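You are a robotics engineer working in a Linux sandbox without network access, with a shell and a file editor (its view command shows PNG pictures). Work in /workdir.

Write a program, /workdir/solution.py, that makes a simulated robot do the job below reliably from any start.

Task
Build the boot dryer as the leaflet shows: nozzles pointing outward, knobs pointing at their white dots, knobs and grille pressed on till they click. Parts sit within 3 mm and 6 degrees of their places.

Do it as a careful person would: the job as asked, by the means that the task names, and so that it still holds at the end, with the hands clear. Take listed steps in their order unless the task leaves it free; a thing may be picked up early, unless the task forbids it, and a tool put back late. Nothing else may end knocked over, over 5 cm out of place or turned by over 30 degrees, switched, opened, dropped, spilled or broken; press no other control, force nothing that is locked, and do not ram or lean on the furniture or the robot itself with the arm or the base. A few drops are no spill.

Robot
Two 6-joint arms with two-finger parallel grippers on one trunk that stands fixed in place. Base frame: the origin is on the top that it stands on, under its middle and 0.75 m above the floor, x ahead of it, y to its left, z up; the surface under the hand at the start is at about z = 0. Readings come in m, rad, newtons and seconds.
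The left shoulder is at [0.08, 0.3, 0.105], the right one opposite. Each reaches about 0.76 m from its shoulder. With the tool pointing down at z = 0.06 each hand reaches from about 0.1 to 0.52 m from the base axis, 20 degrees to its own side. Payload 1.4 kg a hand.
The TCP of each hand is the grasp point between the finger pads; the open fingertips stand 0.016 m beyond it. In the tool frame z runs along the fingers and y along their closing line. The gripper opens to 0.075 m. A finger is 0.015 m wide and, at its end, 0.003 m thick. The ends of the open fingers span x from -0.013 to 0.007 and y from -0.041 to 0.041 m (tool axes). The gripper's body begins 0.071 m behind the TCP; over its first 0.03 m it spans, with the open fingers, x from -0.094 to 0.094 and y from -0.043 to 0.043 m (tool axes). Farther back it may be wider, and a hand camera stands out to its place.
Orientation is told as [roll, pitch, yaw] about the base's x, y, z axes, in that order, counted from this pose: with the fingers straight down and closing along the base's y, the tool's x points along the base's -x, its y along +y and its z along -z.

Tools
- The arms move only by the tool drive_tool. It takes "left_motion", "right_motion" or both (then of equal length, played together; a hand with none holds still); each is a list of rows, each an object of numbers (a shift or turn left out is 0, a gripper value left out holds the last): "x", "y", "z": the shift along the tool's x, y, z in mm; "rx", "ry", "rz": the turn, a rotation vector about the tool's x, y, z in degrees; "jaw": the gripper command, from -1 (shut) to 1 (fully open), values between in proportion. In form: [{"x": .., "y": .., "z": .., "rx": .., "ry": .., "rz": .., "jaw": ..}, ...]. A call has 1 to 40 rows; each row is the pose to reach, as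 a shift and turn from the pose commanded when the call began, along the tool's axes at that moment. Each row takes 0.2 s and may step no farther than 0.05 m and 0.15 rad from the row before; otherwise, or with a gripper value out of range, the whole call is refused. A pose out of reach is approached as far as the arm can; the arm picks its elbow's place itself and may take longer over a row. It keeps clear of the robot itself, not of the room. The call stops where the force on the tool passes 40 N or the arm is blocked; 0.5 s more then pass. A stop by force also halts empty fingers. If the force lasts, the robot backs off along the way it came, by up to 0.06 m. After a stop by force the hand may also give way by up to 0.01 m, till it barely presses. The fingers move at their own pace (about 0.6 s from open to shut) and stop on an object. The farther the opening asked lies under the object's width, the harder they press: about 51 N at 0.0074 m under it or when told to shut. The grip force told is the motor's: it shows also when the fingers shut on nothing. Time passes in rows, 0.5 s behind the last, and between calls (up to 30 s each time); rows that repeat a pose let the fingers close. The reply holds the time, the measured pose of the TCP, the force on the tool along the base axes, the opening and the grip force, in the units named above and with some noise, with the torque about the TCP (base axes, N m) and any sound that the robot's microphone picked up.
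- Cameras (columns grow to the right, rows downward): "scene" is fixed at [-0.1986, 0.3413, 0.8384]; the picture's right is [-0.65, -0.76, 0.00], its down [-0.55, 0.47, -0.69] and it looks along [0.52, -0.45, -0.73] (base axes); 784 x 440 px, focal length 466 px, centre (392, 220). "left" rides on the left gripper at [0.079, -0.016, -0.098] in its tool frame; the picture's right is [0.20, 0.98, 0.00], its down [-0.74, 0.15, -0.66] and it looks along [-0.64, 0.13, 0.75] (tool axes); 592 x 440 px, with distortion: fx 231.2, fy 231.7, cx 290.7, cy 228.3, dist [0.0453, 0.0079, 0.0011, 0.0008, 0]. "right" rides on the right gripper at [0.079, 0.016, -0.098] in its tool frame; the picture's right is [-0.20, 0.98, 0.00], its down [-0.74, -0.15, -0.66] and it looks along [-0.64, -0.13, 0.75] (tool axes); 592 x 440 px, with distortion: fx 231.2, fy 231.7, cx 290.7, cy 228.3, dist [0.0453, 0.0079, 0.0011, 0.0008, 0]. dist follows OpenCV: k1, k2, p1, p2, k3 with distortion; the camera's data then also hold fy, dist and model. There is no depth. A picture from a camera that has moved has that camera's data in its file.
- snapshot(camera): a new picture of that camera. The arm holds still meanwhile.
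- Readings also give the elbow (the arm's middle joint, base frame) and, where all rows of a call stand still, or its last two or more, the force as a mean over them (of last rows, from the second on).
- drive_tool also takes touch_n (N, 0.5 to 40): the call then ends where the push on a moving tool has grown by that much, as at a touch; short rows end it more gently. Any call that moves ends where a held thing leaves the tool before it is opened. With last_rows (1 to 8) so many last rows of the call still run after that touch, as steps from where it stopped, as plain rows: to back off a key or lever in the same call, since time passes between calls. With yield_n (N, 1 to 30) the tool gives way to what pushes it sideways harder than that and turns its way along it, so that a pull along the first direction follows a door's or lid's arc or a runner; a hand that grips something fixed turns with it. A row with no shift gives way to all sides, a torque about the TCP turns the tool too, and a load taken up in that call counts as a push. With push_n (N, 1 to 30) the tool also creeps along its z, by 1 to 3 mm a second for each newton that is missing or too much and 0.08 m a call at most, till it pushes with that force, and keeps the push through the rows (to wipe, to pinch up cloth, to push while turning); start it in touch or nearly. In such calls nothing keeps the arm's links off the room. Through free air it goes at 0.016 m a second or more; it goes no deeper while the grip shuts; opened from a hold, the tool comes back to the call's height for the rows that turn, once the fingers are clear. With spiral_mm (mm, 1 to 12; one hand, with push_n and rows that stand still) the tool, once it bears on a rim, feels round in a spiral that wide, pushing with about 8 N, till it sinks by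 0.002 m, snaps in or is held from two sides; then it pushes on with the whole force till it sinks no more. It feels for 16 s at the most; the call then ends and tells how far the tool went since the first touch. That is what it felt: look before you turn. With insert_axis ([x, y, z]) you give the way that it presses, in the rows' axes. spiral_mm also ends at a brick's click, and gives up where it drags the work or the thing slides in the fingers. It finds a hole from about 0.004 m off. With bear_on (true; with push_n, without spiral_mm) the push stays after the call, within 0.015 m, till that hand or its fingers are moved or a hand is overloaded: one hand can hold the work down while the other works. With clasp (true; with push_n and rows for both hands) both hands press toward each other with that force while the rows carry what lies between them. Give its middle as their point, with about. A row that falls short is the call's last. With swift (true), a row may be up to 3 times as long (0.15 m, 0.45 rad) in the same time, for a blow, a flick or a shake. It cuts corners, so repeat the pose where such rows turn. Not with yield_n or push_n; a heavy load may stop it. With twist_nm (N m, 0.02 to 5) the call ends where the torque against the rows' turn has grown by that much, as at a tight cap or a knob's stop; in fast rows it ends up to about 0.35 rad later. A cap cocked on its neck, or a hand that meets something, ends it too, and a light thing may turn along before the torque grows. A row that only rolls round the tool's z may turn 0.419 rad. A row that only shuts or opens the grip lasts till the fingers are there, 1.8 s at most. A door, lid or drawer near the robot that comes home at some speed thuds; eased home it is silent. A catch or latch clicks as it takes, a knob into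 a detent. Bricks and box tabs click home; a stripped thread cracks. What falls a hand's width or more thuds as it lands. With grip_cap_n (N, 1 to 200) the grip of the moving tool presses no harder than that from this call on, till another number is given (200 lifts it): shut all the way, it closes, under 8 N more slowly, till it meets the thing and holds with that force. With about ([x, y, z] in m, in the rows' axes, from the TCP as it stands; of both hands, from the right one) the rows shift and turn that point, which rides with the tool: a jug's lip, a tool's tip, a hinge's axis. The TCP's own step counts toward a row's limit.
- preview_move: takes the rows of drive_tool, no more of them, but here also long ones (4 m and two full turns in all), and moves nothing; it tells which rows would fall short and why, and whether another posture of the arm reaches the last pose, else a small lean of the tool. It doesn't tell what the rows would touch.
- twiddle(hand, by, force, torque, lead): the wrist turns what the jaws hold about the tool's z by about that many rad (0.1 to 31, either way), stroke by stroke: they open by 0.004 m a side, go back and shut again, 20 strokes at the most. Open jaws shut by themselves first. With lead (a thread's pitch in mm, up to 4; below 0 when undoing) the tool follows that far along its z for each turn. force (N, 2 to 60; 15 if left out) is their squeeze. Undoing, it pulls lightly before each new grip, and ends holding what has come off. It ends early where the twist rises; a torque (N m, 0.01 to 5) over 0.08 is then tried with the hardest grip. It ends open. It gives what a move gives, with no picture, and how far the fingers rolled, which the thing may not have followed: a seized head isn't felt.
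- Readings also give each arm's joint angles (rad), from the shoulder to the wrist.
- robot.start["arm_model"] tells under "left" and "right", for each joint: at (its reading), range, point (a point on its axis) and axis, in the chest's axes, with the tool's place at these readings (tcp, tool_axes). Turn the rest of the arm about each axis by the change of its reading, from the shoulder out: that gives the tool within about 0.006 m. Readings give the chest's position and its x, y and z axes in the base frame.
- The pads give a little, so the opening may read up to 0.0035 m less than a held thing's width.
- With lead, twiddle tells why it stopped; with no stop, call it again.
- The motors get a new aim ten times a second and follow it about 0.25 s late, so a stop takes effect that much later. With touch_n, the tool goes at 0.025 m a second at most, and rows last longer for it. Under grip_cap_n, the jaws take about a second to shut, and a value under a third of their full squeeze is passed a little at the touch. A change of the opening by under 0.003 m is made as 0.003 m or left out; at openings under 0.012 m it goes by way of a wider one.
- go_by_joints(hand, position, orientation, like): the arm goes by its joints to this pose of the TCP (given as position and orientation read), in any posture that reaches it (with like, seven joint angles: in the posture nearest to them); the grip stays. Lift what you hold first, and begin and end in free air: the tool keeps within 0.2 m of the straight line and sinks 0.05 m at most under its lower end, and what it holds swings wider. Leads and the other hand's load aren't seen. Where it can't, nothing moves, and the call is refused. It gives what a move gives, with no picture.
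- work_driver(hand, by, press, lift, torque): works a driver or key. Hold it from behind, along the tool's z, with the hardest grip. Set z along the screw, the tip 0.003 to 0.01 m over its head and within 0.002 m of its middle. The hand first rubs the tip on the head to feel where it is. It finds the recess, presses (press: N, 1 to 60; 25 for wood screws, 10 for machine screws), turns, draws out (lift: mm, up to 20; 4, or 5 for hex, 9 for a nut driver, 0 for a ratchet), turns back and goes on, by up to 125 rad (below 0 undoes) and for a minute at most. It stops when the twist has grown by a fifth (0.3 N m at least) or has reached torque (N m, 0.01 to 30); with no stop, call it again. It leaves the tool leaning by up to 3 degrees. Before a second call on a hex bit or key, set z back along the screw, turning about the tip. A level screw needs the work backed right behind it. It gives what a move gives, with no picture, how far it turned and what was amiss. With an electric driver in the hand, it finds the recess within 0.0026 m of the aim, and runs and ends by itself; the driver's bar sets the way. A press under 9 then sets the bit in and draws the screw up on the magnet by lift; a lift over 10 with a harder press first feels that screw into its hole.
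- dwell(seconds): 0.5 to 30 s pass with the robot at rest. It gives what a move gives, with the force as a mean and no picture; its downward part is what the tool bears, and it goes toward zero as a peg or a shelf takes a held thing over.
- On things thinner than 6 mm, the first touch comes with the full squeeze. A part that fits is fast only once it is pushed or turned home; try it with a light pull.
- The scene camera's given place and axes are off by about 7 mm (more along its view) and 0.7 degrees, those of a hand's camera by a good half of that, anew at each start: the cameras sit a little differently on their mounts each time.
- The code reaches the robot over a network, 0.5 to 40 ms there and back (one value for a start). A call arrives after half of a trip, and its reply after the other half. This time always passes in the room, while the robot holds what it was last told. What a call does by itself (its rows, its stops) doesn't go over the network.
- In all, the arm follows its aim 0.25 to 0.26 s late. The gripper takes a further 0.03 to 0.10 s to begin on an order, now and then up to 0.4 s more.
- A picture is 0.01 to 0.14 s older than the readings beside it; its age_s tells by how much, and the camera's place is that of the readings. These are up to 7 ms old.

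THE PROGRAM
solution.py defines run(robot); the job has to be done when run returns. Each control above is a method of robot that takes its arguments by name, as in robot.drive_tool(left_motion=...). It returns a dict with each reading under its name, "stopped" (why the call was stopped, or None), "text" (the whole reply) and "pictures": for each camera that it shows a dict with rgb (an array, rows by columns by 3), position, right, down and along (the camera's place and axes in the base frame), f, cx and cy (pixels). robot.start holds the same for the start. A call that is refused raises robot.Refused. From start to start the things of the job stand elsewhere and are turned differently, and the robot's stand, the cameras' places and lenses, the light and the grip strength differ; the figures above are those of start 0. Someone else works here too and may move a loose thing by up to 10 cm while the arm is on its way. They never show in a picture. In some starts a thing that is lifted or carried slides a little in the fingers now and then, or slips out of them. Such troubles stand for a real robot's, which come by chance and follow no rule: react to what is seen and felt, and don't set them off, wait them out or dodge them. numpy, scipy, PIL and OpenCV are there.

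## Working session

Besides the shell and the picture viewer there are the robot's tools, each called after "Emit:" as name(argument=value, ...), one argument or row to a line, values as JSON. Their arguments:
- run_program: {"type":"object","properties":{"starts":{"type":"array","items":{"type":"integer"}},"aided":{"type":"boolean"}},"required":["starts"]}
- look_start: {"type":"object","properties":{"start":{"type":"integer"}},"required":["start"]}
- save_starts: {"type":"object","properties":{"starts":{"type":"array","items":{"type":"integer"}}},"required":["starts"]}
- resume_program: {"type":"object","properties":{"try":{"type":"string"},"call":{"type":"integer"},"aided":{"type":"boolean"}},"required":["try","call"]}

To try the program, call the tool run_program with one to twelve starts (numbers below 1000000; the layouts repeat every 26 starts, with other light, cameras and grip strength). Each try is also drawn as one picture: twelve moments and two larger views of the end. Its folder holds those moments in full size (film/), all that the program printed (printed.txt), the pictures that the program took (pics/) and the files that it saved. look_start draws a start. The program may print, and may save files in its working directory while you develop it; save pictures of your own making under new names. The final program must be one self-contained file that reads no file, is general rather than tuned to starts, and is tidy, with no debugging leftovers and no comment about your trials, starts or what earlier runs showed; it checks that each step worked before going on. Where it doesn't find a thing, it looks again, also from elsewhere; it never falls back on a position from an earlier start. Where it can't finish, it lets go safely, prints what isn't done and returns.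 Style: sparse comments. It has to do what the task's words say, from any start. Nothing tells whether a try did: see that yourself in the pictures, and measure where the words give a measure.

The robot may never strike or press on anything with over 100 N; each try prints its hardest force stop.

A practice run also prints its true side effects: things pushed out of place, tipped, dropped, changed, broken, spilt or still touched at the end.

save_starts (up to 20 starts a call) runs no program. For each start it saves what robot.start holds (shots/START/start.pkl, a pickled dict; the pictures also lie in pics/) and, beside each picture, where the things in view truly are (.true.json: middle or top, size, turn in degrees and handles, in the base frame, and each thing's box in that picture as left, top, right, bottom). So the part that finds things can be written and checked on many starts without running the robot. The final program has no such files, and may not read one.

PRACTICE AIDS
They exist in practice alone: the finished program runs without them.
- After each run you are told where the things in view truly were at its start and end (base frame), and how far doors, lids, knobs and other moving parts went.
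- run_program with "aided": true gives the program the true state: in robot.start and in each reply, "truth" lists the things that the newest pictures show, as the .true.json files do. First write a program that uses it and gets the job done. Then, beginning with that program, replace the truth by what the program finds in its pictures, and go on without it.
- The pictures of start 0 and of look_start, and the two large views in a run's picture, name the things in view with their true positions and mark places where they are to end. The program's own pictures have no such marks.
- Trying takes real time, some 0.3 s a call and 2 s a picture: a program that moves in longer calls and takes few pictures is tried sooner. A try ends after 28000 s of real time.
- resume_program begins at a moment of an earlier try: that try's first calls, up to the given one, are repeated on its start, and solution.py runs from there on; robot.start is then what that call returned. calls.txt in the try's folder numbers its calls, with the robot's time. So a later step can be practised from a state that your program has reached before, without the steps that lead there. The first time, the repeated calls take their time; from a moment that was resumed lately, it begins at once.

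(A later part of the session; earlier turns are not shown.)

```bash
cd /workdir; cat src/20_vision.py src/30_calibration.py
```

```text
# ---------------------------------------------------------------- pictures

class View:
    """A picture with its lens. `pose` is the camera's calibrated pose, `free` marks usable pixels."""

    def __init__(self, camera, picture):
        self.camera = camera
        self.rgb = picture['rgb']
        self.image = cv2.GaussianBlur(self.rgb.astype(np.float32), (0, 0), 0.7)
        self.focal = np.array([picture['f'], picture.get('fy', picture['f'])])
        self.centre = np.array([picture['cx'], picture['cy']]) - 0.5
        self.dist = np.array(picture.get('dist', np.zeros(5)), float)
        self.read = shift(picture['position'])
        axes = np.array([picture['right'], picture['down'], picture['along']]).T
        self.read[:3, :3] = Rotation.from_matrix(axes).as_matrix()
        self.pose = self.read
        self.free = np.ones(self.rgb.shape[:2], np.uint8)

    def pixels(self, points):
        depth = np.maximum(points[..., 2], 1e-3)
        x, y = (points[..., 0] / depth).clip(-3, 3), (points[..., 1] / depth).clip(-3, 3)
        k1, k2, p1, p2, k3 = self.dist
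        r2 = x * x + y * y
        k = 1 + r2 * (k1 + r2 * (k2 + r2 * k3))
        return np.stack([x * k + 2 * p1 * x * y + p2 * (r2 + 2 * x * x),
                         y * k + p1 * (r2 + 2 * y * y) + 2 * p2 * x * y], -1) * self.focal + self.centre

    def project(self, points):
        return self.pixels(apply(inv(self.pose), points))

    def usable(self, uv):
        h, w = self.free.shape
        u, v = np.moveaxis(np.rint(uv).astype(int), -1, 0)
        return (u > 2) & (u < w - 3) & (v > 3) & (v < h - 3) & (self.free[v.clip(0, h - 1), u.clip(0, w - 1)] > 0)

    def on_screen(self, points, normals):
        """Pixels of edge points, their normals in the picture, and pixels per metre along these."""
        uv = self.pixels(points)
        tangent = unit(self.pixels(points + 1e-4 * np.cross(normals, unit(points))) - uv)
        across = np.c_[tangent[:, 1], -tangent[:, 0]]
        scale = ((self.pixels(points + 1e-4 * normals) - uv) * across).sum(1) / 1e-4
        return uv, across * np.sign(scale)[:, None], np.abs(scale)

    def paint(self, canvas, shape, T, value):
        """Fills the outline of a shape at pose T in the camera's frame."""
        for corners, _ in shape.solids:
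            points = apply(T, corners)
            if points[:, 2].min() > 0.005:
                hull = cv2.convexHull(np.rint(self.pixels(points) * 8).astype(np.int32))
                cv2.fillConvexPoly(canvas, hull, value, shift=3)


def sample(image, uv):
    uv = uv.astype(np.float32)
    return cv2.remap(image, uv[..., 0], uv[..., 1], cv2.INTER_LINEAR, borderMode=cv2.BORDER_REPLICATE)


def find_steps(view, uv, across, sign, reach):
    """Offset and strength of the likeliest colour step along each short line."""
    if not len(uv):
        return np.zeros(0), np.zeros(0)
    k = np.arange(-reach - 1.5, reach + 1.6, 0.5)
    line = uv[:, None] + k[:, None] * across[:, None]
    beside = np.c_[-across[:, 1], across[:, 0]][:, None]
    profile = sum(sample(view.image, line + j * beside) for j in (-1, 0, 1)) / 3
    step, k = profile[:, 4:] - profile[:, :-4], k[2:-2]
    size = np.where(sign[:, None] == 0, np.sqrt((step ** 2).mean(2)), np.maximum(step.mean(2) * sign[:, None], 0))
    mid = size[:, 1:-1]
    score = ((mid >= size[:, :-2]) & (mid > size[:, 2:])) * mid / (mid + 12) * np.exp(-0.5 * (k[1:-1] / reach) ** 2)
    best = score.argmax(1) + 1
    a, b, c = (size[np.arange(len(best)), best + j] for j in (-1, 0, 1))
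    return k[best] + 0.25 * (a - c) / np.minimum(a - 2 * b + c, -1e-6), np.where(score.max(1) > 0, b, 0)


def visible_edges(view, shape, T, blockers=()):
    eye = inv(T)[:3, 3]
    points, normals, sign, shown = shape.edges(eye)
    seen = apply(T, points)
    keep = np.flatnonzero(shown & (seen[:, 2] > 0.03) & view.usable(view.pixels(seen)))
    keep = keep[~shape.hides(eye, points[keep])]
    for other, pose in blockers:
        back = inv(pose)
        keep = keep[~other.hides(back[:3, 3], apply(back, seen[keep]), 1 * MM)]
    return seen[keep], normals[keep] @ T[:3, :3].T, sign[keep], keep


class Edges:
    """A shape's edges at pose T in the camera's frame, matched to the picture within reach pixels.

    A small twist x of the shape in the camera's frame should make `rows @ x` equal `offset`.
    """

    def __init__(self, view, shape, T, reach, blockers=()):
        points, normals, sign, self.index = visible_edges(view, shape, T, blockers)
        self.uv, across, scale = view.on_screen(points, normals)
        self.offset, strength = find_steps(view, self.uv, across, sign, reach)
        self.weight = (strength > 3) * strength ** 2 / (strength ** 2 + 100)
        self.rows = np.c_[normals, np.cross(points, normals)] * scale[:, None]
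        self.hits = (self.weight * np.exp(-0.5 * (self.offset / 0.8) ** 2)).sum()
        self.share = self.hits / (len(self.offset) + 5)


@dataclass
class Fit:
    pose: np.ndarray
    information: np.ndarray
    hits: float
    share: float
    count: int


def fit(shape, pose, spread, sights, reaches=(6, 4, 3, 2, 2)):
    """Refines a pose on the edges in one or more pictures.

    spread is the covariance of a twist in the shape's own frame. Each sight is a view, the transform from
    the pose's frame to its camera, and the (shape, pose in that camera) pairs that may be in the way.
    """
    prior, total = np.linalg.inv(spread), np.zeros(6)
    for reach in reaches:
        found = [Edges(view, shape, T @ pose, reach, blockers) for view, T, blockers in sights]
        rows = np.concatenate([e.rows @ adjoint(T @ pose) for e, (_, T, _) in zip(found, sights)])
        offset = np.concatenate([e.offset for e in found])
        weight = np.concatenate([e.weight for e in found])
        x = np.zeros(6)
        for scale in reach / np.array([1.5, 2.5, 3.5, 4]):
            w = weight / (1 + ((offset - rows @ x) / scale) ** 2) ** 2 / max(scale, 1) ** 2
            information = rows.T @ (rows * w[:, None])
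            x = np.linalg.solve(information + prior, rows.T @ (w * offset) - prior @ total)
        pose, total = pose @ from_twist(x), total + x
    found = [Edges(view, shape, T @ pose, 2, blockers) for view, T, blockers in sights]
    hits, count = sum(e.hits for e in found), sum(len(e.offset) for e in found)
    return Fit(pose, information, hits, hits / (count + 5), count)


def edge_maps(view):
    """How well each pixel matches an edge of each of 16 directions: signed ones first, then either sign."""
    if not hasattr(view, 'maps'):
        smooth = cv2.GaussianBlur(np.log(view.image.mean(2) + 20), (0, 0), 1.2)
        gx, gy = cv2.Sobel(smooth, cv2.CV_32F, 1, 0) / 8, cv2.Sobel(smooth, cv2.CV_32F, 0, 1) / 8
        size = np.hypot(gx, gy) + 1e-6
        gain = size / (size + 0.02) * (view.free > 0)
        maps = []
        for a in np.arange(16) * np.pi / 8:
            match = np.maximum((gx * np.cos(a) + gy * np.sin(a)) / size, 0) ** 6 * gain
            maps.append(cv2.GaussianBlur(cv2.dilate(match.astype(np.float32), np.ones((3, 3))), (0, 0), 1.5))
        maps = np.pad((255 * np.array(maps)).astype(np.uint8), ((0, 0), (1, 1), (1, 1)))
        view.maps = np.r_[maps, np.maximum(maps, np.roll(maps, 8, 0))]
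    return view.maps


def best_guesses(view, shape, T, twists, count, blockers=()):
    """Of many small twists of a shape at pose T in the camera's frame, those that fit best and differ."""
    points, normals, sign, _ = visible_edges(view, shape, T, blockers)
    if len(points) < 8:
        return twists[:1]
    some = slice(None, None, 1 + len(points) // 200)
    points, normals, sign = points[some], normals[some], sign[some]
    across = view.on_screen(points, normals)[1]
    layer = np.rint(np.arctan2(across[:, 1], across[:, 0]) * 8 / np.pi + 8 * (sign < 0)).astype(int) % 16
    moves = shift(twists[:, :3])
    moves[:, :3, :3] = Rotation.from_rotvec(twists[:, 3:]).as_matrix()
    uv = view.pixels(apply(T @ moves @ inv(T), points))
    u, v = np.moveaxis(np.rint(uv).astype(int) + 1, -1, 0)
    maps = edge_maps(view)
    score = maps[layer + 16 * (sign == 0), v.clip(0, maps.shape[1] - 1), u.clip(0, maps.shape[2] - 1)].mean(1)
    chosen = []
    for _ in range(count):
        chosen.append(score.argmax())
        score[norm(uv[:, ::8] - uv[chosen[-1], ::8]).mean(1) < 5] = -1
    return twists[chosen]


def spread_of(position, tilt, yaw):
    return np.diag(np.r_[np.broadcast_to(position, 3), tilt, tilt, yaw] ** 2)


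# ---------------------------------------------------------------- calibration

class Calibration:
    """The dryer's place and all that the readings get wrong, estimated from pictures of the dryer.

    The state holds the dryer's x, y and yaw, the scene camera's error and, for each arm, the error of its
    foot, its joint offsets, the error of its camera's mount, its joints' sag and their backlash.
    """

    ARM = np.r_[[0.012] * 3, [0.015] * 3, [0.04] * 6, [0.004] * 3, [0.006] * 3,
                0, 0.002, 0.003, 0.01, 0.015, 0, [0.002] * 6] + 1e-6
    START = {'scene': 3, 'left': 9, 'right': 39}
    JITTER = spread_of(0.3 * MM, 0.0015, 0.0015)

    def __init__(self):
        self.x = np.zeros(69)
        self.cov = np.diag(np.r_[0.1, 0.1, 0.3, [0.007] * 3, [0.01] * 3, self.ARM, self.ARM] ** 2)
        self.prior = self.x.copy(), self.cov.copy()
        self.samples = []

    @property
    def dryer(self):
        return standing(*self.x[:3])

    def terms(self, hand):
        return self.x[self.START[hand]:][:30].reshape(5, 6)

    def root(self, hand):
        return SHOULDER[hand] @ from_twist(self.terms(hand)[0])

    def mount(self, hand):
        return from_twist(self.terms(hand)[2]) @ MOUNT[hand]

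    @staticmethod
    def load(q):
        """Roughly the torque that the arm's weight puts on each joint."""
        upper, fore = q[..., 1], q[..., 1] + q[..., 2]
        hand = fore + q[..., 3]
        wrist = 0.8 * np.sin(hand) + 1.6 * np.sin(hand) * np.cos(q[..., 4])
        elbow = wrist + 5 * np.sin(fore - 0.24)
        none = np.zeros_like(upper)
        return np.stack([none, elbow + 8.4 * np.sin(upper), elbow, wrist, -1.6 * np.cos(hand) * np.sin(q[..., 4]),
                         none], -1)

    def frames(self, hand, q, way=0):
        _, offset, _, sag, lash = self.terms(hand)
        return chain(self.root(hand), q + offset + sag * self.load(q) + lash * way)

    def tool(self, hand, q, way=0):
        return self.frames(hand, q, way)[-1]

    def joints(self, hand, tool):
        """The readings at which the tool truly has this pose."""
        _, offset, _, sag, _ = self.terms(hand)
        q = solve_joints(self.root(hand), tool) - offset
        return q - sag * self.load(q)

    def camera(self, view):
        """The camera's pose, and the twists of the world in it per unit of each state."""
        J = np.zeros((6, len(self.x)))
        k = self.START[view.camera]
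        if view.camera == 'scene':
            J[:, k:k + 6] = -np.eye(6)
            return view.read @ from_twist(self.x[k:k + 6]), J
        frames = self.frames(view.camera, view.q, view.way)
        pose = frames[-1] @ self.mount(view.camera)
        back = inv(pose)
        axes = np.array([adjoint(back @ T)[:, 3 + axis] for T, axis in zip(frames, JOINT_AXES)]).T
        J[:, k:k + 30] = -np.hstack([adjoint(back @ self.root(view.camera)), axes, adjoint(back @ frames[-1]),
                                     axes * self.load(view.q), axes * view.way])
        return pose, J

    def expect(self, view, pose, on_dryer=False):
        """A thing's pose in the camera, the derivative of its twist by the state, and the arm's jitter."""
        camera, J = self.camera(view)
        T = inv(camera) @ pose
        J = adjoint(inv(T)) @ J
        if on_dryer:
            J[:, :3] = adjoint(inv(pose) @ shift(self.dryer[:3, 3]))[:, [0, 1, 5]]
        A = adjoint(inv(T) @ shift(0.12 * Z))
        return T, J, A @ self.JITTER @ A.T

    def add(self, view, measured, information):
        """Takes in the dryer's pose as fitted in a camera's frame."""
        self.samples.append((view, measured, information))
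        mean, cov = self.prior
        for _ in range(2):
            A = np.linalg.inv(cov)
            b = A @ (mean - self.x)
            for view, measured, information in self.samples:
                T, J, jitter = self.expect(view, self.dryer, True)
                W = information @ np.linalg.inv(np.eye(6) + jitter @ information)
                A, b = A + J.T @ W @ J, b + J.T @ W @ to_twist(inv(T) @ measured)
            self.cov = np.linalg.inv(A)
            self.x = self.x + self.cov @ b

    def loosen(self, distance):
        """Allows for the dryer having slid by about this much."""
        self.cov = self.cov.copy()
        self.cov[:3, :3] += np.diag([1, 1, 25]) * distance ** 2
        self.prior, self.samples = (self.x.copy(), self.cov.copy()), []
```

```bash
cd /workdir; cat src/40_arm.py src/50_space.py src/60_parts.py src/65_scene.py
```

```text
# ---------------------------------------------------------------- motion

OPEN = 0.075


class Arm:
    """Drives one arm along joint paths, leading each joint by its friction."""

    def __init__(self, robot, hand, calibration):
        self.robot, self.hand, self.calibration = robot, hand, calibration
        self.way = np.zeros(6)
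        self.lead = np.outer([1, -1], [7, 15, 14, 17, 12, 12]) * 0.001
        self.q = None
        self.take(robot.start)
        self.aim = self.read

    def take(self, reply):
        self.reply = reply
        self.read = shift(reply[self.hand + '_position'])
        self.read[:3, :3] = Rotation.from_euler('xyz', reply[self.hand + '_orientation']).as_matrix() @ DOWN[:3, :3]
        q = solve_joints(SHOULDER[self.hand], self.read)
        if self.q is not None:
            self.way = np.clip(self.way + (q - self.q) / 0.003, -1, 1)
        self.q = q
        self.gap = reply[self.hand + '_finger_gap']
        self.force = np.array(reply[self.hand + '_wrist_force'])

    @property
    def tool(self):
        return self.calibration.tool(self.hand, self.q, self.way)

    def joints(self, tool):
        return self.calibration.joints(self.hand, tool)

    def rows(self, poses, gap=None):
        rows = []
        for pose in poses:
            x = to_twist(inv(self.aim) @ pose) / np.repeat([MM, DEG], 3)
            rows.append(dict(zip(('x', 'y', 'z', 'rx', 'ry', 'rz'), x.tolist())))
            if gap is not None:
                rows[-1]['jaw'] = float(np.clip(2 * gap / OPEN - 1, -1, 1))
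        return rows

    def drive(self, poses, gap=None, **options):
        """Plays commanded poses; returns why the arm stopped early, if it did."""
        for k in range(0, len(poses), 40):
            part = poses[k:k + 40]
            self.take(self.robot.drive_tool(**{self.hand + '_motion': self.rows(part, gap)}, **options))
            self.aim = part[-1]
            if self.reply['stopped']:
                self.aim = self.read
                return self.reply['stopped']
        return None

    def anchor(self):
        """Makes the commanded pose known again, with the hand in free air."""
        q = np.clip(self.q, Q_MIN + 0.01, Q_MAX - 0.01)
        pose = chain(SHOULDER[self.hand], q)[-1]
        angles = Rotation.from_matrix((pose @ DOWN)[:3, :3]).as_euler('xyz')
        self.take(self.robot.go_by_joints(hand=self.hand, position=pose[:3, 3].tolist(), orientation=angles.tolist()))
        self.aim = pose

    def command(self, path, step, gap=None, rest=1, **options):
        """Runs the commanded joints through the postures of path, step metres a row."""
        path = np.clip(path, Q_MIN + 0.004, Q_MAX - 0.004)
        fine = densify(np.r_[[solve_joints(SHOULDER[self.hand], self.aim)], path], 0.01)
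        tools = chain(SHOULDER[self.hand], fine)[-1]
        turns = np.arccos(np.clip((np.einsum('nij,nij->n', tools[1:, :3, :3], tools[:-1, :3, :3]) - 1) / 2, -1, 1))
        cost = np.maximum(norm(np.diff(tools[:, :3, 3], axis=0)) / step, turns / min(0.135, 6 * step))
        cost = np.r_[0, np.cumsum(cost + 1e-9)]
        ease = [0.3, 0.65] if cost[-1] > 4 else []
        steps = np.r_[ease, np.ones(max(1, int(np.ceil(cost[-1] - 2 * sum(ease))))), ease[::-1]]
        marks = np.r_[np.cumsum(steps) / steps.sum(), np.ones(rest)] * cost[-1]
        rows = np.stack([np.interp(marks, cost, column) for column in fine.T], -1)
        return self.drive(chain(SHOULDER[self.hand], rows)[-1], gap, **options)

    def follow(self, path, step=0.035, gap=None, **options):
        """Moves the joints themselves along path."""
        path = densify(np.r_[[self.q], path], 0.02)
        moves = np.diff(path, axis=0)
        moving = np.abs(path - path[0]).max(0) > 0.0012
        way = np.clip(moves / (0.05 * np.abs(moves).max(1, keepdims=True) + 1e-9), -1, 1) * moving
        lead = self.lead.mean(0) + way * (self.lead[0] - self.lead[1]) / 2
        commands = np.r_[[path[0] + lead[0]], path[1:] + lead]
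        stopped = self.command(commands, step, gap, **options)
        if not stopped and not options:
            miss = np.clip(path[-1] - self.q, -0.008, 0.008)
            self.lead += 0.4 * miss * np.array([way[-1] > 0.9, way[-1] < -0.9])
            self.lead = np.clip(self.lead, [[0], [-0.03]], [[0.03], [0]])
        return stopped

    def line_to(self, tool, step=0.012, **options):
        """Moves the tool straight to a pose."""
        path = self.joints(straight(self.tool, tool))
        if np.isnan(path).any():
            raise Failed('a pose is out of reach')
        return self.follow(path[1:], step, **options)

    def settle(self, tool, point, within, tries=6):
        """Steps till a point that rides with the tool is within a distance of where that pose puts it."""
        for k in range(tries + 1):
            miss = apply(tool, point[None])[0] - apply(self.tool, point[None])[0]
            if k == tries or (norm(miss * [1, 1, 0.6]) < within and norm(to_twist(inv(tool) @ self.tool)[3:]) < DEG):
                return miss
            goal = self.q + self.joints(tool) - self.joints(self.tool)
            self.follow([goal], 0.012)

    def jaws(self, gap, **options):
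        self.drive([self.aim] * 2, gap, **options)


def densify(path, step):
    pieces = [np.linspace(a, b, int(np.abs(b - a).max() / step) + 2)[1:] for a, b in zip(path, path[1:])]
    return np.concatenate([path[:1]] + pieces)


def straight(a, b, step=0.008):
    x = to_twist(inv(a) @ b)
    n = int(max(norm(x[:3]) / step, norm(x[3:]) / (6 * step))) + 2
    return np.array([a @ from_twist(x * k) for k in np.linspace(0, 1, n)])


# ---------------------------------------------------------------- free space

def finger_balls(gap):
    """Balls (x, y, z, radius) that fill the fingers, in the tool frame."""
    balls = []
    for z in (14, 7, -2, -14, -29, -46, -62):
        r = min(1.7 + 0.145 * (16 - z), 11)
        near, far = 7.3 - 0.05 * z - r, max(1.02 * z - 18, -68) + r
        for x in np.linspace(near, far, 2 + int((near - far) / (2 * r + 6))):
            balls += [(x, side * (gap / MM / 2 + r), z, r) for side in (1, -1)]
    return np.array(balls) * MM


def hand_balls(hand, gap):
    y = MOUNT[hand][1, 3] / MM
    palm = [(x, k, -90, 20) for x in (-8, -42, -76) for k in (-30, 0, 30)]
    camera = [(82, y, -101, 21), (56, y, -112, 12), (32, y, -118, 14)]
    return np.r_[finger_balls(gap), np.array(palm + camera + [(-44, 0, -130, 38)]) * MM]


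ARM_BALLS = {1: [(0, 0, 130, 45), (0, 0, 200, 45)],
             2: [(0, 0, 0, 52), (-55, 0, 20, 48), (-60, 0, 80, 42), (-60, 0, 135, 40), (-60, 0, 190, 40)],
             3: [(0, 0, 0, 48)], 4: [(0, 0, 0, 45)]}
TABLE = slab([-2, -2, -1], [2, 2, 0])
STAND = [post(0 * Z, 0.036 * Z, 0.037), post([0.02, 0, 0.05], [-0.25, 0, 0.75], 0.012)]
for y in (0.3, -0.3):
    STAND += [slab([0.038, y - 0.09, 0], [0.082, y + 0.09, 0.043]), post([0.063, y, 0], [0.063, y, 0.123], 0.044)]
KEEP_OFF = 0.017
OWN = 0.012


class Space:
    """The room that one arm has among a set of blocks, with its jaws at a gap and perhaps holding points."""

    def __init__(self, calibration, hand, blocks, gap, held=np.zeros((0, 3))):
        self.calibration, self.hand, self.blocks = calibration, hand, blocks
        self.tool_balls = np.r_[hand_balls(hand, gap), np.c_[held, np.zeros(len(held))]]

    def balls(self, q):
        frames = self.calibration.frames(self.hand, q)
        groups = [(frames[k], np.array(balls) * MM) for k, balls in ARM_BALLS.items()] + [(frames[-1], self.tool_balls)]
        return (np.concatenate([apply(T, balls[:, :3]) for T, balls in groups], -2),
                np.concatenate([balls[:, 3] for _, balls in groups]))

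    def clearance(self, q):
        """Room to the blocks, and to where the robot stops short of its own stand or arm."""
        centres, radii = self.balls(q)
        room = (distance(self.blocks, centres) - radii).min(-1)
        stand = (distance(STAND, centres[..., 2:, :], 0.1) - radii[2:] - KEEP_OFF).min(-1)
        bulky = centres[..., np.isin(radii, (0.020, 0.021)), None, :]
        own = (norm(bulky - centres[..., None, :7, :]) - radii[:7] - 0.02).min((-1, -2)) - OWN
        return np.min([room, stand, own], 0)

    def route(self, start, goal, margin=0.018):
        """Postures from start to goal with free straight joint moves between them."""
        ends = np.array([start, goal])
        places, rooms = self.calibration.tool(self.hand, ends)[:, :3, 3], self.clearance(ends)

        def free(q):
            away = norm(self.calibration.tool(self.hand, q)[:, None, :3, 3] - places)
            return self.clearance(q) > np.minimum(margin, (rooms - 0.002 + 0.1 * away).min(1))

        if free(densify(ends, 0.03)).all():
            return ends[1:]
        rng = np.random.default_rng(0)
        vias = start + (goal - start) * rng.uniform(-0.4, 1.4, (500, 1)).clip(0, 1)
        vias += rng.normal([0, -0.25, 0, -0.2, 0, 0], [0.2, 0.35, 0.35, 0.4, 0.3, 0.4], (500, 6)) * rng.random((500, 1))
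        vias = vias[joint_room(vias) > 0.04]
        nodes = np.r_[ends, vias[free(vias)][:120]]
        cost = norm((nodes[:, None] - nodes) * [1, 1, 0.8, 0.5, 0.4, 0.25]) + 0.05
        checked = set()
        for _ in range(600):
            before = dijkstra(cost, indices=1, return_predecessors=True)[1]
            if before[0] < 0:
                break
            path = [0]
            while path[-1] != 1:
                path.append(before[path[-1]])
            for a, b in zip(path, path[1:]):
                if (a, b) not in checked and not free(densify(nodes[[a, b]], 0.03)).all():
                    cost[a, b] = cost[b, a] = np.inf
                    break
                checked.add((a, b))
            else:
                return nodes[path[1:]]
        raise Failed('no free path')


# ---------------------------------------------------------------- the parts and the leaflet's steps

AZIMUTHS, TILTS = np.meshgrid(np.arange(36) * 10 * DEG, np.arange(-14, 16) * 12 * DEG, indexing='ij')


class Hold:
    """The grips, by azimuth and tilt, that pinch a part across a width at a height (mm) on its axis.

    With facing, the fingers have to meet two flat faces, which takes that azimuth or its opposite.
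    """

    def __init__(self, shape, width, height, facing=None):
        self.width, self.point = width * MM, height * MM * Z
        self.opening = min(OPEN, self.width + 0.026)
        self.pad = (0.012 if height < 20 else 0.008) * Z
        self.grips = pointing(np.tile(self.point, AZIMUTHS.shape + (1,)), AZIMUTHS, TILTS) @ shift(-self.pad)
        balls = hand_balls('left', self.width)
        self.allowed = (distance(shape.blocks, apply(self.grips, balls[:, :3])) - balls[:, 3]).min(-1) > -0.002
        if facing is not None:
            self.allowed &= np.abs(np.sin(AZIMUTHS - facing * DEG)) < 0.01


class Kind:
    """turns tells how many yaws of the part look alike; push is the force that sends it home."""

    def __init__(self, name, shape, colour, turns, push, *holds):
        self.name, self.shape, self.colour, self.turns, self.push = name, shape, colour, turns, push
        self.holds = [Hold(shape, *hold) for hold in holds]


CEDAR = Kind('cedar block', cedar_shape(), 'brown', 2, 6, (14, 38, 0), (40, 38, 90))
FILTER = Kind('filter', filter_shape(), 'green', 2, 6, (6, 19.9, 0))
GRILLE = Kind('grille', grille_shape(), 'white', 36, 25, (59.6, 12))
HEAT_KNOB = Kind('heat knob', knob_shape(14, 13.3, 12.4, 18, 1.5, 12.5), 'red', 1, 25, (28, 10))
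TIMER_KNOB = Kind('timer knob', knob_shape(), 'black', 1, 25, (34, 10))
CUP = Kind('drip cup', cup_shape(), 'blue', 36, 5, (60, 8))
TUBE = Kind('air tube', tube_shape(76, 95), 'white', 36, 15, (38, 50))
EXTENSION = Kind('extension', tube_shape(53, 72), 'blue', 36, 15, (38, 32))
BOOT = Kind('boot nozzle', nozzle_shape(23.5, -0.25, 59.6, 39.2, 87.5, 19, 16.8, 10.5), 'black', 1, 15, (38, 22))
SHOE = Kind('shoe nozzle', nozzle_shape(29.9, 7.65, 56.5, 33.4, 68.6, 19, 17.5, 12.15), 'orange', 1, 15, (38, 22))


@dataclass(eq=False)
class Part:
    kind: Kind
    pose: np.ndarray
    place: 'Place' = None


@dataclass(eq=False)
class Place:
    """Where a part belongs in the dryer's frame, and the height of its foot as it starts to go on."""
    kind: Kind
    x: float
    y: float
    seat: float
    entry: float
    yaw: float = 0.0
    below: 'Place' = None
    part: Part = None
    sunk = (-7, -6)

    def pose(self, z=None):
        return standing(self.x * MM, self.y * MM, self.yaw, (self.seat if z is None else z) * MM)


def leaflet_steps():
    left = np.pi / 2
    cups = [Place(CUP, x, y, DECK, SPIGOT_TOP) for x, y in SPIGOTS]
    tubes = [Place(TUBE, cup.x, cup.y, DECK + 14, SPIGOT_TOP, below=cup) for cup in cups]

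    def on(kind, below, shoulder):
        seat = below.seat + shoulder
        return Place(kind, below.x, below.y, seat, seat + 19, np.sign(below.y) * left, below)

    extensions = [on(EXTENSION, tube, 76) for tube in tubes[:2]]
    well = Place(FILTER, WELL_X, 0, 38, 56, left)
    return [[Place(CEDAR, SLOT_X, 0, 25, DECK, left), well],
            [Place(GRILLE, WELL_X, 0, DECK, 58, below=well)],
            [Place(HEAT_KNOB, HEAT_X, 0, DECK, 57, left), Place(TIMER_KNOB, TIMER_X, 0, DECK, 57, left)],
            cups, tubes, extensions,
            [on(BOOT, extension, 53) for extension in extensions],
            [on(SHOE, tube, 76) for tube in tubes[2:]]]


# ---------------------------------------------------------------- planning

PARKED = np.array([0, -0.7, 1.75, 1.15, 0, 0])
LOOK_HEIGHT = 0.13


def backed_off(tools, rise):
    """Tool poses drawn back by a height, half way between straight up and along the fingers."""
    away = Z - tools[..., :3, 2]
    return shift(away / np.maximum(away[..., 2:], 0.5) * np.asarray(rise)[..., None]) @ tools


def overlook(tools):
    return backed_off(tools, np.maximum(LOOK_HEIGHT - tools[..., 2, 3], 0.055))


def raised(tools, rise):
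    return shift(rise * Z) @ tools


@dataclass
class Move:
    """One carry of a part: the arm, its grip and the pose to bring the part to."""
    score: float
    part: Part
    hand: str
    hold: Hold
    grip: np.ndarray
    target: np.ndarray
    place: Place = None


class Planner:
    """Knows what stands where, and chooses grips that have room both at the start and at the goal."""

    def __init__(self, calibration, arms):
        self.calibration, self.arms = calibration, arms
        self.parts, self.room = [], []
        self.rng = np.random.default_rng(0)

    def blocks(self, hand, without=(), other_parked=False):
        other = next(arm for arm in self.arms.values() if arm.hand != hand)
        centres, radii = Space(self.calibration, other.hand, [], OPEN).balls(PARKED if other_parked else other.q)
        blocks = [slab(centre - r, centre + r, r) for centre, r in zip(centres, radii) if r > 0.01]
        for part in self.parts:
            blocks += part.kind.shape.blocks_at(part.pose) if part not in without else []
        return blocks + self.room + DRYER.blocks_at(self.calibration.dryer) + [TABLE]

    def space(self, hand, gap, part=None, held=None):
        """The free space of a hand that holds part at pose held in the tool frame, or nothing."""
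        probes = np.zeros((0, 3)) if held is None else apply(held, part.kind.shape.probes())
        return Space(self.calibration, hand, self.blocks(hand, [part]), gap, probes)

    def rate(self, hand, gap, blocks, stages, wanted):
        """The least room, among blocks and to the joints' limits, over the stages of each wanted tool path."""
        space = Space(self.calibration, hand, blocks, gap)
        q = [self.calibration.joints(hand, tools[wanted]) for tools in stages]
        room = np.min([(joint_room(stage) - 0.035) / 8 for stage in q], 0)
        for stage in q:
            room[room > 0] = np.minimum(room[room > 0], space.clearance(stage[room > 0]))
        score = np.full(wanted.shape, -1.0)
        score[wanted] = room
        return score

    def rate_on_table(self, hand, part, hold, tools, wanted):
        blocks = self.blocks(hand, [part], True)[:-1] + [slab([-2, -2, -1], [2, 2, -0.012])]
        low = apply(tools, hand_balls(hand, hold.opening)[:, :3])[..., 2] - hand_balls(hand, hold.opening)[:, 3]
        wanted = wanted & (low.min(-1) > 0.001) & (tools[..., 2, 2] < -0.4)
        stages = [tools, backed_off(tools, 0.025), backed_off(tools, 0.05), overlook(tools), raised(tools, 0.04)]
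        return self.rate(hand, hold.opening, blocks, stages, wanted)

    def rate_at_place(self, hand, part, hold, place):
        """Scores of the grips at a place, each for the best of the part's equal yaws, and those yaws."""
        tools = self.calibration.dryer @ place.pose() @ hold.grips
        depth = (place.entry - place.seat) * MM
        blocks = self.blocks(hand, [part, place.below and place.below.part], True)
        blocks = [(raised(T, -0.012), half, corner) if k in place.sunk else (T, half, corner)
                  for k, (T, half, corner) in enumerate(blocks, -len(blocks))]
        stages = [tools, raised(tools, depth), raised(tools, depth + 0.02), backed_off(tools, 0.025),
                  backed_off(tools, 0.05)]
        score = self.rate(hand, min(OPEN, hold.width + 0.014), blocks, stages, hold.allowed & (TILTS > -0.3))
        steps = np.arange(0, 36, 36 // part.kind.turns)
        rolled = np.array([np.roll(score, -k, 0) for k in steps])
        return rolled.max(0), steps[rolled.argmax(0)] * 10 * DEG

    @staticmethod
    def merit(take, give):
        """Favours room at both ends and upright fingers."""
        least = np.minimum(take, give)
        merit = least.clip(None, 0.015) + 0.2 * (take + give) - 0.008 * np.abs(TILTS - 12 * DEG)
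        return np.where(least > 0.002, merit + 0.05, -1)

    def direct(self, part, place):
        """The best move of a part straight to its place, or None."""
        moves = []
        for hand, hold in itertools.product(self.arms, part.kind.holds):
            take = self.rate_on_table(hand, part, hold, part.pose @ hold.grips, hold.allowed)
            if take.max() > 0:
                give, yaws = self.rate_at_place(hand, part, hold, place)
                merit = self.merit(take, give)
                k = np.unravel_index(merit.argmax(), merit.shape)
                target = place.pose() @ turn(2, yaws[k])
                moves.append(Move(merit[k], part, hand, hold, hold.grips[k], target, place))
        return max((move for move in moves if move.score > 0), key=lambda move: move.score, default=None)

    def free_spots(self, part, count):
        """Upright poses on the table with room all round."""
        spots = self.rng.uniform([0, -0.7, 0.012], [0.55, 0.7, 0.012], (4000, 3))
        room = distance(self.blocks('left', [part], True)[:-1], spots, 0.1)
        low, high = part.kind.shape.corners.min(0), part.kind.shape.corners.max(0)
        spots = spots[room > np.abs([low, high])[:, :2].max() + 0.025][:count]
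        return shift(spots * [1, 1, 0]) @ turn(2, self.rng.uniform(-np.pi, np.pi, len(spots)))

    def relay(self, part, places):
        """The best move of a part to a free spot from which it can go straight to one of the places."""
        spots = self.free_spots(part, 500)

        def from_spots(hand, hold, score):
            """For each spot the best of some grips that have this score elsewhere, and its merit."""
            merit = self.merit(score, score).ravel()
            good = np.flatnonzero(merit > 0)
            if not len(good):
                return np.full(len(spots), -1.0), spots
            good = good[np.argsort(-merit[good] + self.rng.uniform(0, 0.01, len(good)))[:12]]
            grips = hold.grips.reshape(-1, 4, 4)[good]
            there = self.rate_on_table(hand, part, hold, spots[:, None] @ grips, np.ones((len(spots), len(good)), bool))
            both = np.minimum(there, score.ravel()[good]) + 0.1 * there
            return both.max(1), grips[both.argmax(1)]

        options = list(itertools.product(self.arms, part.kind.holds))
        onward = np.max([from_spots(hand, hold, np.max([self.rate_at_place(hand, part, hold, place)[0]
                                                        for place in places], 0))[0] for hand, hold in options], 0)
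        spots, onward = spots[onward > 0.005], onward[onward > 0.005]
        moves = []
        for hand, hold in options if len(spots) else ():
            take = self.rate_on_table(hand, part, hold, part.pose @ hold.grips, hold.allowed)
            score, grips = from_spots(hand, hold, take)
            way = norm(spots[:, :3, 3] - part.pose[:3, 3])
            score = np.where(score > 0.002, np.minimum(score, onward) + 0.3 * (score + onward) + 0.01 * (1.5 - way), -1)
            k = score.argmax()
            moves.append(Move(score[k], part, hand, hold, grips[k], spots[k]))
        return max((move for move in moves if move.score > 0), key=lambda move: move.score, default=None)
```

```bash
cd /workdir; cat dev/exp1.py dev/ov.py build.py; ls runs shots | head -60
```

```text
import sys; sys.path.insert(0,'/workdir/dev')
from core import *
import pickle,time
np.set_printoptions(precision=1,suppress=True,linewidth=160)
LOG=[]
def mm(T): return (to_twist(T)/np.repeat([MM,DEG],3)).round(1)
class B:
    def __init__(s,robot):
        s.robot=robot; s.cal=Calibration(); s.arms={h:Arm(robot,h,s.cal) for h in SHOULDER}; s.P=Planner(s.cal,s.arms); s.parts=s.P.parts; s.rng=np.random.default_rng(0)
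    def go(s,arm,q,part=None,H=None,gap=None):
        for v in s.P.space(arm.hand,arm.gap if gap is None else gap,part,H).route(arm.q,q):
            st=arm.follow([v],gap=gap)
            if st: print('STOP',st); arm.anchor()
    def look(s,arm,tag='',extra=None):
        r=s.robot.snapshot(camera=arm.hand); v=View(arm.hand,r['pictures'][arm.hand])
        v.q=solve_joints(SHOULDER[arm.hand],v.read@inv(MOUNT[arm.hand])); v.way=arm.way.copy(); v.gap=arm.gap
        c=np.zeros_like(v.free); T=inv(s.cal.mount(v.camera)); v.paint(c,PALM,T,1)
        for k in (1,-1): v.paint(c,FINGERS[k],T@shift([0,k*v.gap/2,0]),1)
        g=3 if len(s.cal.samples)>5 else 8
        v.free=1-cv2.dilate(c,np.ones((2*g+1,)*2,np.uint8)); v.pose=s.cal.camera(v)[0]
        LOG.append(dict(tag=tag,hand=arm.hand,pic=r['pictures'][arm.hand],q=v.q,way=v.way,gap=v.gap,pose=v.pose,mount=s.cal.mount(arm.hand),extra=extra,dryer=s.cal.dryer,truth=r.get('truth')))
        return v
    def blockers(s,v,held=None,without=None):
        out=[(p.kind.shape,inv(v.pose)@p.pose) for p in s.parts if p is not without and not(held and p is held[0])]
        if held: out.append((held[0].kind.shape,inv(s.cal.mount(v.camera))@held[1]))
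        return out
    def sight(s,v,held=None,quiet=False):
        cal=s.cal; T,J,jit=cal.expect(v,cal.dryer,True); S=J@cal.cov@J.T+jit
        bl=s.blockers(v,held) if len(cal.samples)>3 else ()
        tw=s.rng.multivariate_normal(np.zeros(6),S*1.5,6000); tw[0]=0
        wide=S[0,0]>0.003**2
        gs=best_guesses(v,DRYER,T,tw,6,bl) if wide else tw[:1]
        f=max([fit(DRYER,T@from_twist(g),S*4,[(v,np.eye(4),bl)],(10,8,6,4,3,2,2) if wide else (5,3,2,2)) for g in gs],key=lambda f:f.hits)
        print('  dryer',v.camera,mm(inv(T)@f.pose),round(f.share,2),f.count)
        if f.share>0.38 and f.count>100: cal.add(v,f.pose,f.information)
        v.pose=cal.camera(v)[0]; LOG[-1]['pose']=v.pose
        return f
    def calibrate(s,arm):
        cal=s.cal; rng=s.rng; n=1500
        p=cal.dryer[:3,3]+rng.uniform([-0.2,-0.25,0.135],[0.06,0.25,0.26],(n,3))
        yaw=np.arctan2(*(cal.dryer[:3,3]+[0.08,0,0]-p)[:,1::-1].T)+rng.uniform(-0.6,0.6,n)
        tools=pointing(p,yaw,rng.uniform(0,40*DEG,n)); q=arm.joints(tools)
        cam=inv(tools@MOUNT[arm.hand])@cal.dryer@shift(0.05*Z); c=cam[:,:3,3]
        ok=(joint_room(q)>0.06)&(np.abs(c[:,0]/c[:,2])<0.5)&(c[:,1]/c[:,2]<0)&(c[:,1]/c[:,2]>-0.55)
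        q=q[ok]; q=q[s.P.space(arm.hand,OPEN).clearance(q)>0.026][:150]; print('cands',len(q))
        for k in range(9):
            gain=[]
            for c in q:
                v=type('V',(),dict(camera=arm.hand,q=c,way=0))
                T,J,jit=cal.expect(v,cal.dryer,True); gain.append(np.linalg.slogdet(J@cal.cov@J.T+jit)[1] if k else -norm(T[:2,3]-[0,-0.05]))
            i=np.argmax(gain); s.go(arm,q[i]); print('  miss',(arm.q-q[i])*1000); q=np.delete(q,i,0)
            s.sight(s.look(arm,'cal'))
    def park(s,arm):
        if np.abs(arm.q-PARKED).max()>0.05: s.go(arm,PARKED)
    def held_fit(s,v,part,H,tag,sd=(2.5,1.2,2.5,1,4,1)):
        A=adjoint(inv(H)); S=A@np.diag((np.array(sd)*np.repeat([MM,DEG],3))**2)@A.T
        S+=spread_of(0.0,0,3*DEG)
        f=fit(part.kind.shape,H,S,[(v,inv(s.cal.mount(v.camera)),())],(8,6,4,3,2,2))
        print('  held',tag,'change',mm(inv(H)@f.pose),round(f.share,2),f.count)
        LOG[-1].update(kind=part.kind.name,T=inv(s.cal.mount(v.camera))@f.pose,held=True)
        return f.pose
    def refit(s,v,part,spread,held=None,reaches=(8,6,4,3,2,2),yaws=(0,)):
        bl=s.blockers(v,held,part)+([] if part.place else [(DRYER,inv(v.pose)@s.cal.dryer)])
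        f=max([fit(part.kind.shape,part.pose@turn(2,a),spread,[(v,inv(v.pose),bl)],reaches) for a in yaws],key=lambda f:f.hits)
        print('  refit',part.kind.name,mm(inv(part.pose)@f.pose),round(f.share,2),f.count); 
        if not held: LOG[-1].update(kind=part.kind.name,T=inv(v.pose)@f.pose,held=False)
        return f.pose
    def pick(s,m):
        arm=s.arms[m.hand]; part=m.part; kind=part.kind
        for a in s.arms.values():
            if a is not arm: s.park(a)
        s.go(arm,arm.joints(overlook(part.pose@m.grip)),gap=m.hold.opening)
        for k in range(2):
            v=s.look(arm,'pre'); part.pose=s.refit(v,part,spread_of([0.005,0.005,0.0015],0.003,0.15),yaws=(0,) if kind.turns==36 or k else np.arange(-3,4)*0.15)
            T=part.pose@m.grip; arm.line_to(backed_off(T,(0.035,0)[k]))
        print('  settle',arm.settle(T,0.01*Z,0.001)*1000)
        H=inv(arm.tool)@part.pose
        arm.jaws(0); print('  closed',arm.gap,arm.reply[arm.hand+'_finger_force'],arm.force, 'moved',mm(inv(T)@arm.tool))
        H[1,3]-=apply(H,m.hold.point[None])[0,1]
        arm.line_to(raised(arm.tool,0.04))
        print('  lifted',arm.gap,arm.force)
        return s.held_fit(s.look(arm,'lift'),part,H,'lift')
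    def say(s,arm,tag,H):
        P=inv(s.cal.dryer)@arm.tool@H
        print('  ',tag,mm(P),'F',arm.force,'gap',arm.gap,'t',arm.reply['t'],'|',arm.reply['stopped'],'|',arm.reply['text'].split('t: ')[0].strip(),'| read-aim',mm(inv(arm.aim)@arm.read)[:3])
    def hover(s,m,H):
        arm=s.arms[m.hand]; part=m.part; place=m.place
        def tool(z): return s.cal.dryer@raised(m.target,(z-place.seat)*MM)@inv(H)
        s.go(arm,arm.joints(tool(place.entry+20)),part,H)
        arm.line_to(tool(place.entry+8)); arm.settle(tool(place.entry+8),H[:3,3],0.0015)
        v=s.look(arm,'hover'); H=s.held_fit(v,part,H,'hover'); s.sight(v,(part,H))
        print('  settle',arm.settle(tool(place.entry+3),H[:3,3],0.0007)*1000)
        s.say(arm,'hover',H)
        return H,tool
    def release(s,m,H):
        arm=s.arms[m.hand]; part=m.part; place=m.place
        part.pose=arm.tool@H
        if place: part.place=place; place.part=part
        arm.jaws(min(OPEN,m.hold.width+0.014)); s.say(arm,'opened',H)
        arm.line_to(backed_off(arm.tool,0.05))
        v=s.look(arm,'after')
        if place: s.sight(v)
        part.pose=s.refit(v,part,spread_of([0.002,0.002,0.004],0.02,0.05))
        if place: print('  RESULT',part.kind.name,mm(inv(s.cal.dryer@m.target)@part.pose))
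    def set_down(s,m,H):
        arm=s.arms[m.hand]; T=m.target@inv(H)
        s.go(arm,arm.joints(raised(T,0.04)),m.part,H); arm.line_to(raised(T,0.005)); arm.settle(raised(T,0.0),H[:3,3],0.001); s.say(arm,'down',H)
        s.release(m,H)
    def choose(s,place):
        ps=[p for p in s.parts if p.kind is place.kind and not p.place]
        ms=[m for m in (s.P.direct(p,place) for p in ps) if m]
        if not ms: ms=[m for m in (s.P.relay(p,[place]) for p in ps) if m]
        m=max(ms,key=lambda m:m.score-0.02*norm(m.part.pose[:2,3]-(s.cal.dryer@place.pose())[:2,3]))
        print('MOVE',place.kind.name,place.x,place.y,m.hand,'direct' if m.place else 'relay',round(m.score,3),'w',m.hold.width,'from',m.part.pose[:2,3]*1000,'to',m.target[:2,3]*1000,'tilt',round(180-lean(m.grip)/DEG))
        return m
def setup(robot):
    b=B(robot); D=standing(0.334,-0.008)
    b.cal.x[:3]=[0.337,-0.005,0.01]; b.cal.cov[:3,:3]=np.diag([0.008,0.008,0.02])**2; b.cal.prior=(b.cal.x.copy(),b.cal.cov.copy())
    L=standing(0.51,0.06)@turn(1,28*DEG)
    b.P.room=[slab([-1,-1,0],[1,-0.62,1]),slab([0.7,-1,0],[1,1,1]),slab([-1,0.62,0],[1,1,0.3]),(L@shift([0.005,0,0.15]),np.array([0.01,0.21,0.15]),0)]
    for k,x,y,a in [(FILTER,.262,.3,-107),(GRILLE,.244,.196,0),(TIMER_KNOB,.305,-.189,-90),(HEAT_KNOB,.42,-.235,90),(CEDAR,.075,-.157,-24),(CUP,.163,.492,0),(CUP,.026,.157,0),(CUP,.52,-.288,0),(CUP,.404,-.522,0),
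        (TUBE,.205,.376,0),(TUBE,.53,.368,0),(TUBE,.115,-.4,0),(TUBE,.458,-.37,0),(EXTENSION,.362,.404,0),(EXTENSION,.38,-.344,0),(SHOE,.401,.206,-50),(SHOE,.333,-.247,6),(BOOT,.444,.342,144),(BOOT,.314,-.377,-93)]:
        b.parts.append(Part(k,standing(x,y,a*DEG)@shift([{SHOE:-0.0105,BOOT:-0.014}.get(k,0),0,0])))
    return b
def start(b):
    for arm in b.arms.values():
        arm.follow([arm.q-[0,0.1,0,0.1,0,0]]); arm.anchor(); b.park(arm)
    for arm in b.arms.values():
        b.calibrate(arm); b.park(arm)
    print('dryer',b.cal.x[:3]*1000)
import sys; sys.path.insert(0,'/workdir/dev')
from core import *
import pickle
KINDS={k.name:k for k in (CEDAR,FILTER,GRILLE,HEAT_KNOB,TIMER_KNOB,CUP,TUBE,EXTENSION,BOOT,SHOE)}
def mkview(e):
    v=View(e['hand'],e['pic']); v.pose=e['pose']; v.q=e.get('q'); v.way=e.get('way')
    if e['hand']!='scene':
        c=np.zeros_like(v.free); T=inv(e['mount']); v.paint(c,PALM,T,1)
        for k in (1,-1): v.paint(c,FINGERS[k],T@shift([0,k*e['gap']/2,0]),1)
        v.free=1-cv2.dilate(c,np.ones((7,7),np.uint8))
    return v
def crop(v,shape,T,size=330,label='',draw=True,gamma=0.7):
    uv=v.pixels(apply(T,shape.corners)); c=(uv.min(0)+uv.max(0))/2; w=max((uv.max(0)-uv.min(0)).max()*1.25,40); s=size/w
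    if v.camera!='scene': s=-s
    M=np.array([[s,0,size/2-s*c[0]],[0,s,size/2-s*c[1]]])
    im=cv2.warpAffine((255*(v.rgb[...,::-1]/255.)**gamma).astype('u1'),M,(size,size),flags=cv2.INTER_CUBIC)
    if draw:
        e=Edges(v,shape,T,2)
        for p,o,wt in zip(e.uv,e.offset,e.weight):
            q=M@np.r_[p,1]; cv2.circle(im,(int(q[0]*4),int(q[1]*4)),5,(0,255,0) if abs(o)<0.8 and wt>0.3 else (0,0,255),-1,cv2.LINE_AA,2)
    cv2.putText(im,label,(3,14),0,0.45,(0,255,255),1); return im
def sheet(ims,cols,out='/workdir/v/a.png'):
    while len(ims)%cols: ims.append(ims[0]*0)
    cv2.imwrite(out,np.vstack([np.hstack(ims[i:i+cols]) for i in range(0,len(ims),cols)]))
if __name__=='__main__':
    L=pickle.load(open(sys.argv[1],'rb')); names=sys.argv[2].split(','); ims=[]
    for i,e in enumerate(L):
        if e.get('kind') and (any(n in e['kind'] for n in names) or str(i) in names): ims.append(crop(mkview(e),KINDS[e['kind']].shape,e['T'],label=f"{i} {e['tag']} {e['kind']}"))
    sheet(ims[:20],5)
import glob,sys
s=''.join(open(f).read() for f in sorted(glob.glob('/workdir/src/*.py')))
open('/workdir/dev/core.py','w').write(s)
if len(sys.argv)>1 and sys.argv[1]=='final': open('/workdir/solution.py','w').write(s)
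print(len(s.splitlines()),'lines')
runs:
003_start1
004_start1
005_start1
006_start1
007_start1
008_start1
009_start1
010_start1

shots:
0
1
10
11
12
13
14
15
16
17
18
19
2
20
21
22
23
24
25
3
4
5
6
8
9
```

View /workdir/start0/pics/000_scene.png

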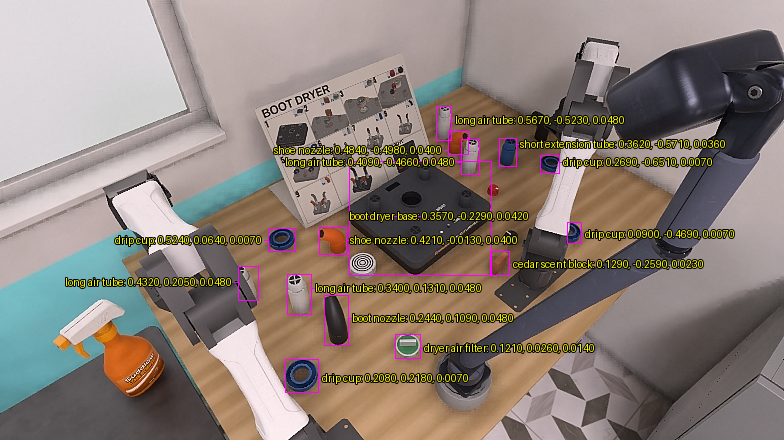

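```bash
cd /workdir; cat dev/mont.py; ls shots/1 shots/1/pics; python3 - <<'E'
import cv2,numpy as np,glob
ims=[]
for n in [0,1,2,3,4,5,6,8,9,10,11,12]:
    f=glob.glob(f'shots/{n}/pics/*scene.png')[0]; im=cv2.imread(f); im=cv2.resize(im,(588,330)); cv2.putText(im,str(n),(5,20),0,0.7,(0,0,255),2); ims.append(im)
cv2.imwrite('v/a.png',np.vstack([np.hstack(ims[i:i+3]) for i in range(0,12,3)]))
ims=[]
for n in [13,14,15,16,17,18,19,20,21,22,23,24]:
    f=glob.glob(f'shots/{n}/pics/*scene.png')[0]; im=cv2.imread(f); im=cv2.resize(im,(588,330)); cv2.putText(im,str(n),(5,20),0,0.7,(0,0,255),2); ims.append(im)
cv2.imwrite('v/b.png',np.vstack([np.hstack(ims[i:i+3]) for i in range(0,12,3)]))
E
```

```text
import sys,cv2,numpy as np,os
out=sys.argv[1]; cols=int(sys.argv[2]); sc=float(sys.argv[3]); fs=sys.argv[4:]
ims=[]
for f in fs:
    im=cv2.imread(f)
    if im.shape[1]==592: im=im[::-1,::-1].copy()
    im=cv2.resize(im,None,fx=sc,fy=sc,interpolation=cv2.INTER_CUBIC if sc>1 else cv2.INTER_AREA)
    cv2.putText(im,os.path.basename(f)[:-4],(5,15),0,0.5,(0,255,255),1); ims.append(im)
H=max(i.shape[0] for i in ims);W=max(i.shape[1] for i in ims)
ims=[np.pad(i,((0,H-i.shape[0]),(0,W-i.shape[1]),(0,0))) for i in ims]
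while len(ims)%cols: ims.append(ims[0]*0)
cv2.imwrite(out,np.vstack([np.hstack(ims[i:i+cols]) for i in range(0,len(ims),cols)]))
shots/1:
pics
start.pkl

shots/1/pics:
000_left.json
000_left.png
000_left.true.json
000_right.json
000_right.png
000_right.true.json
000_scene.json
000_scene.png
000_scene.true.json
```

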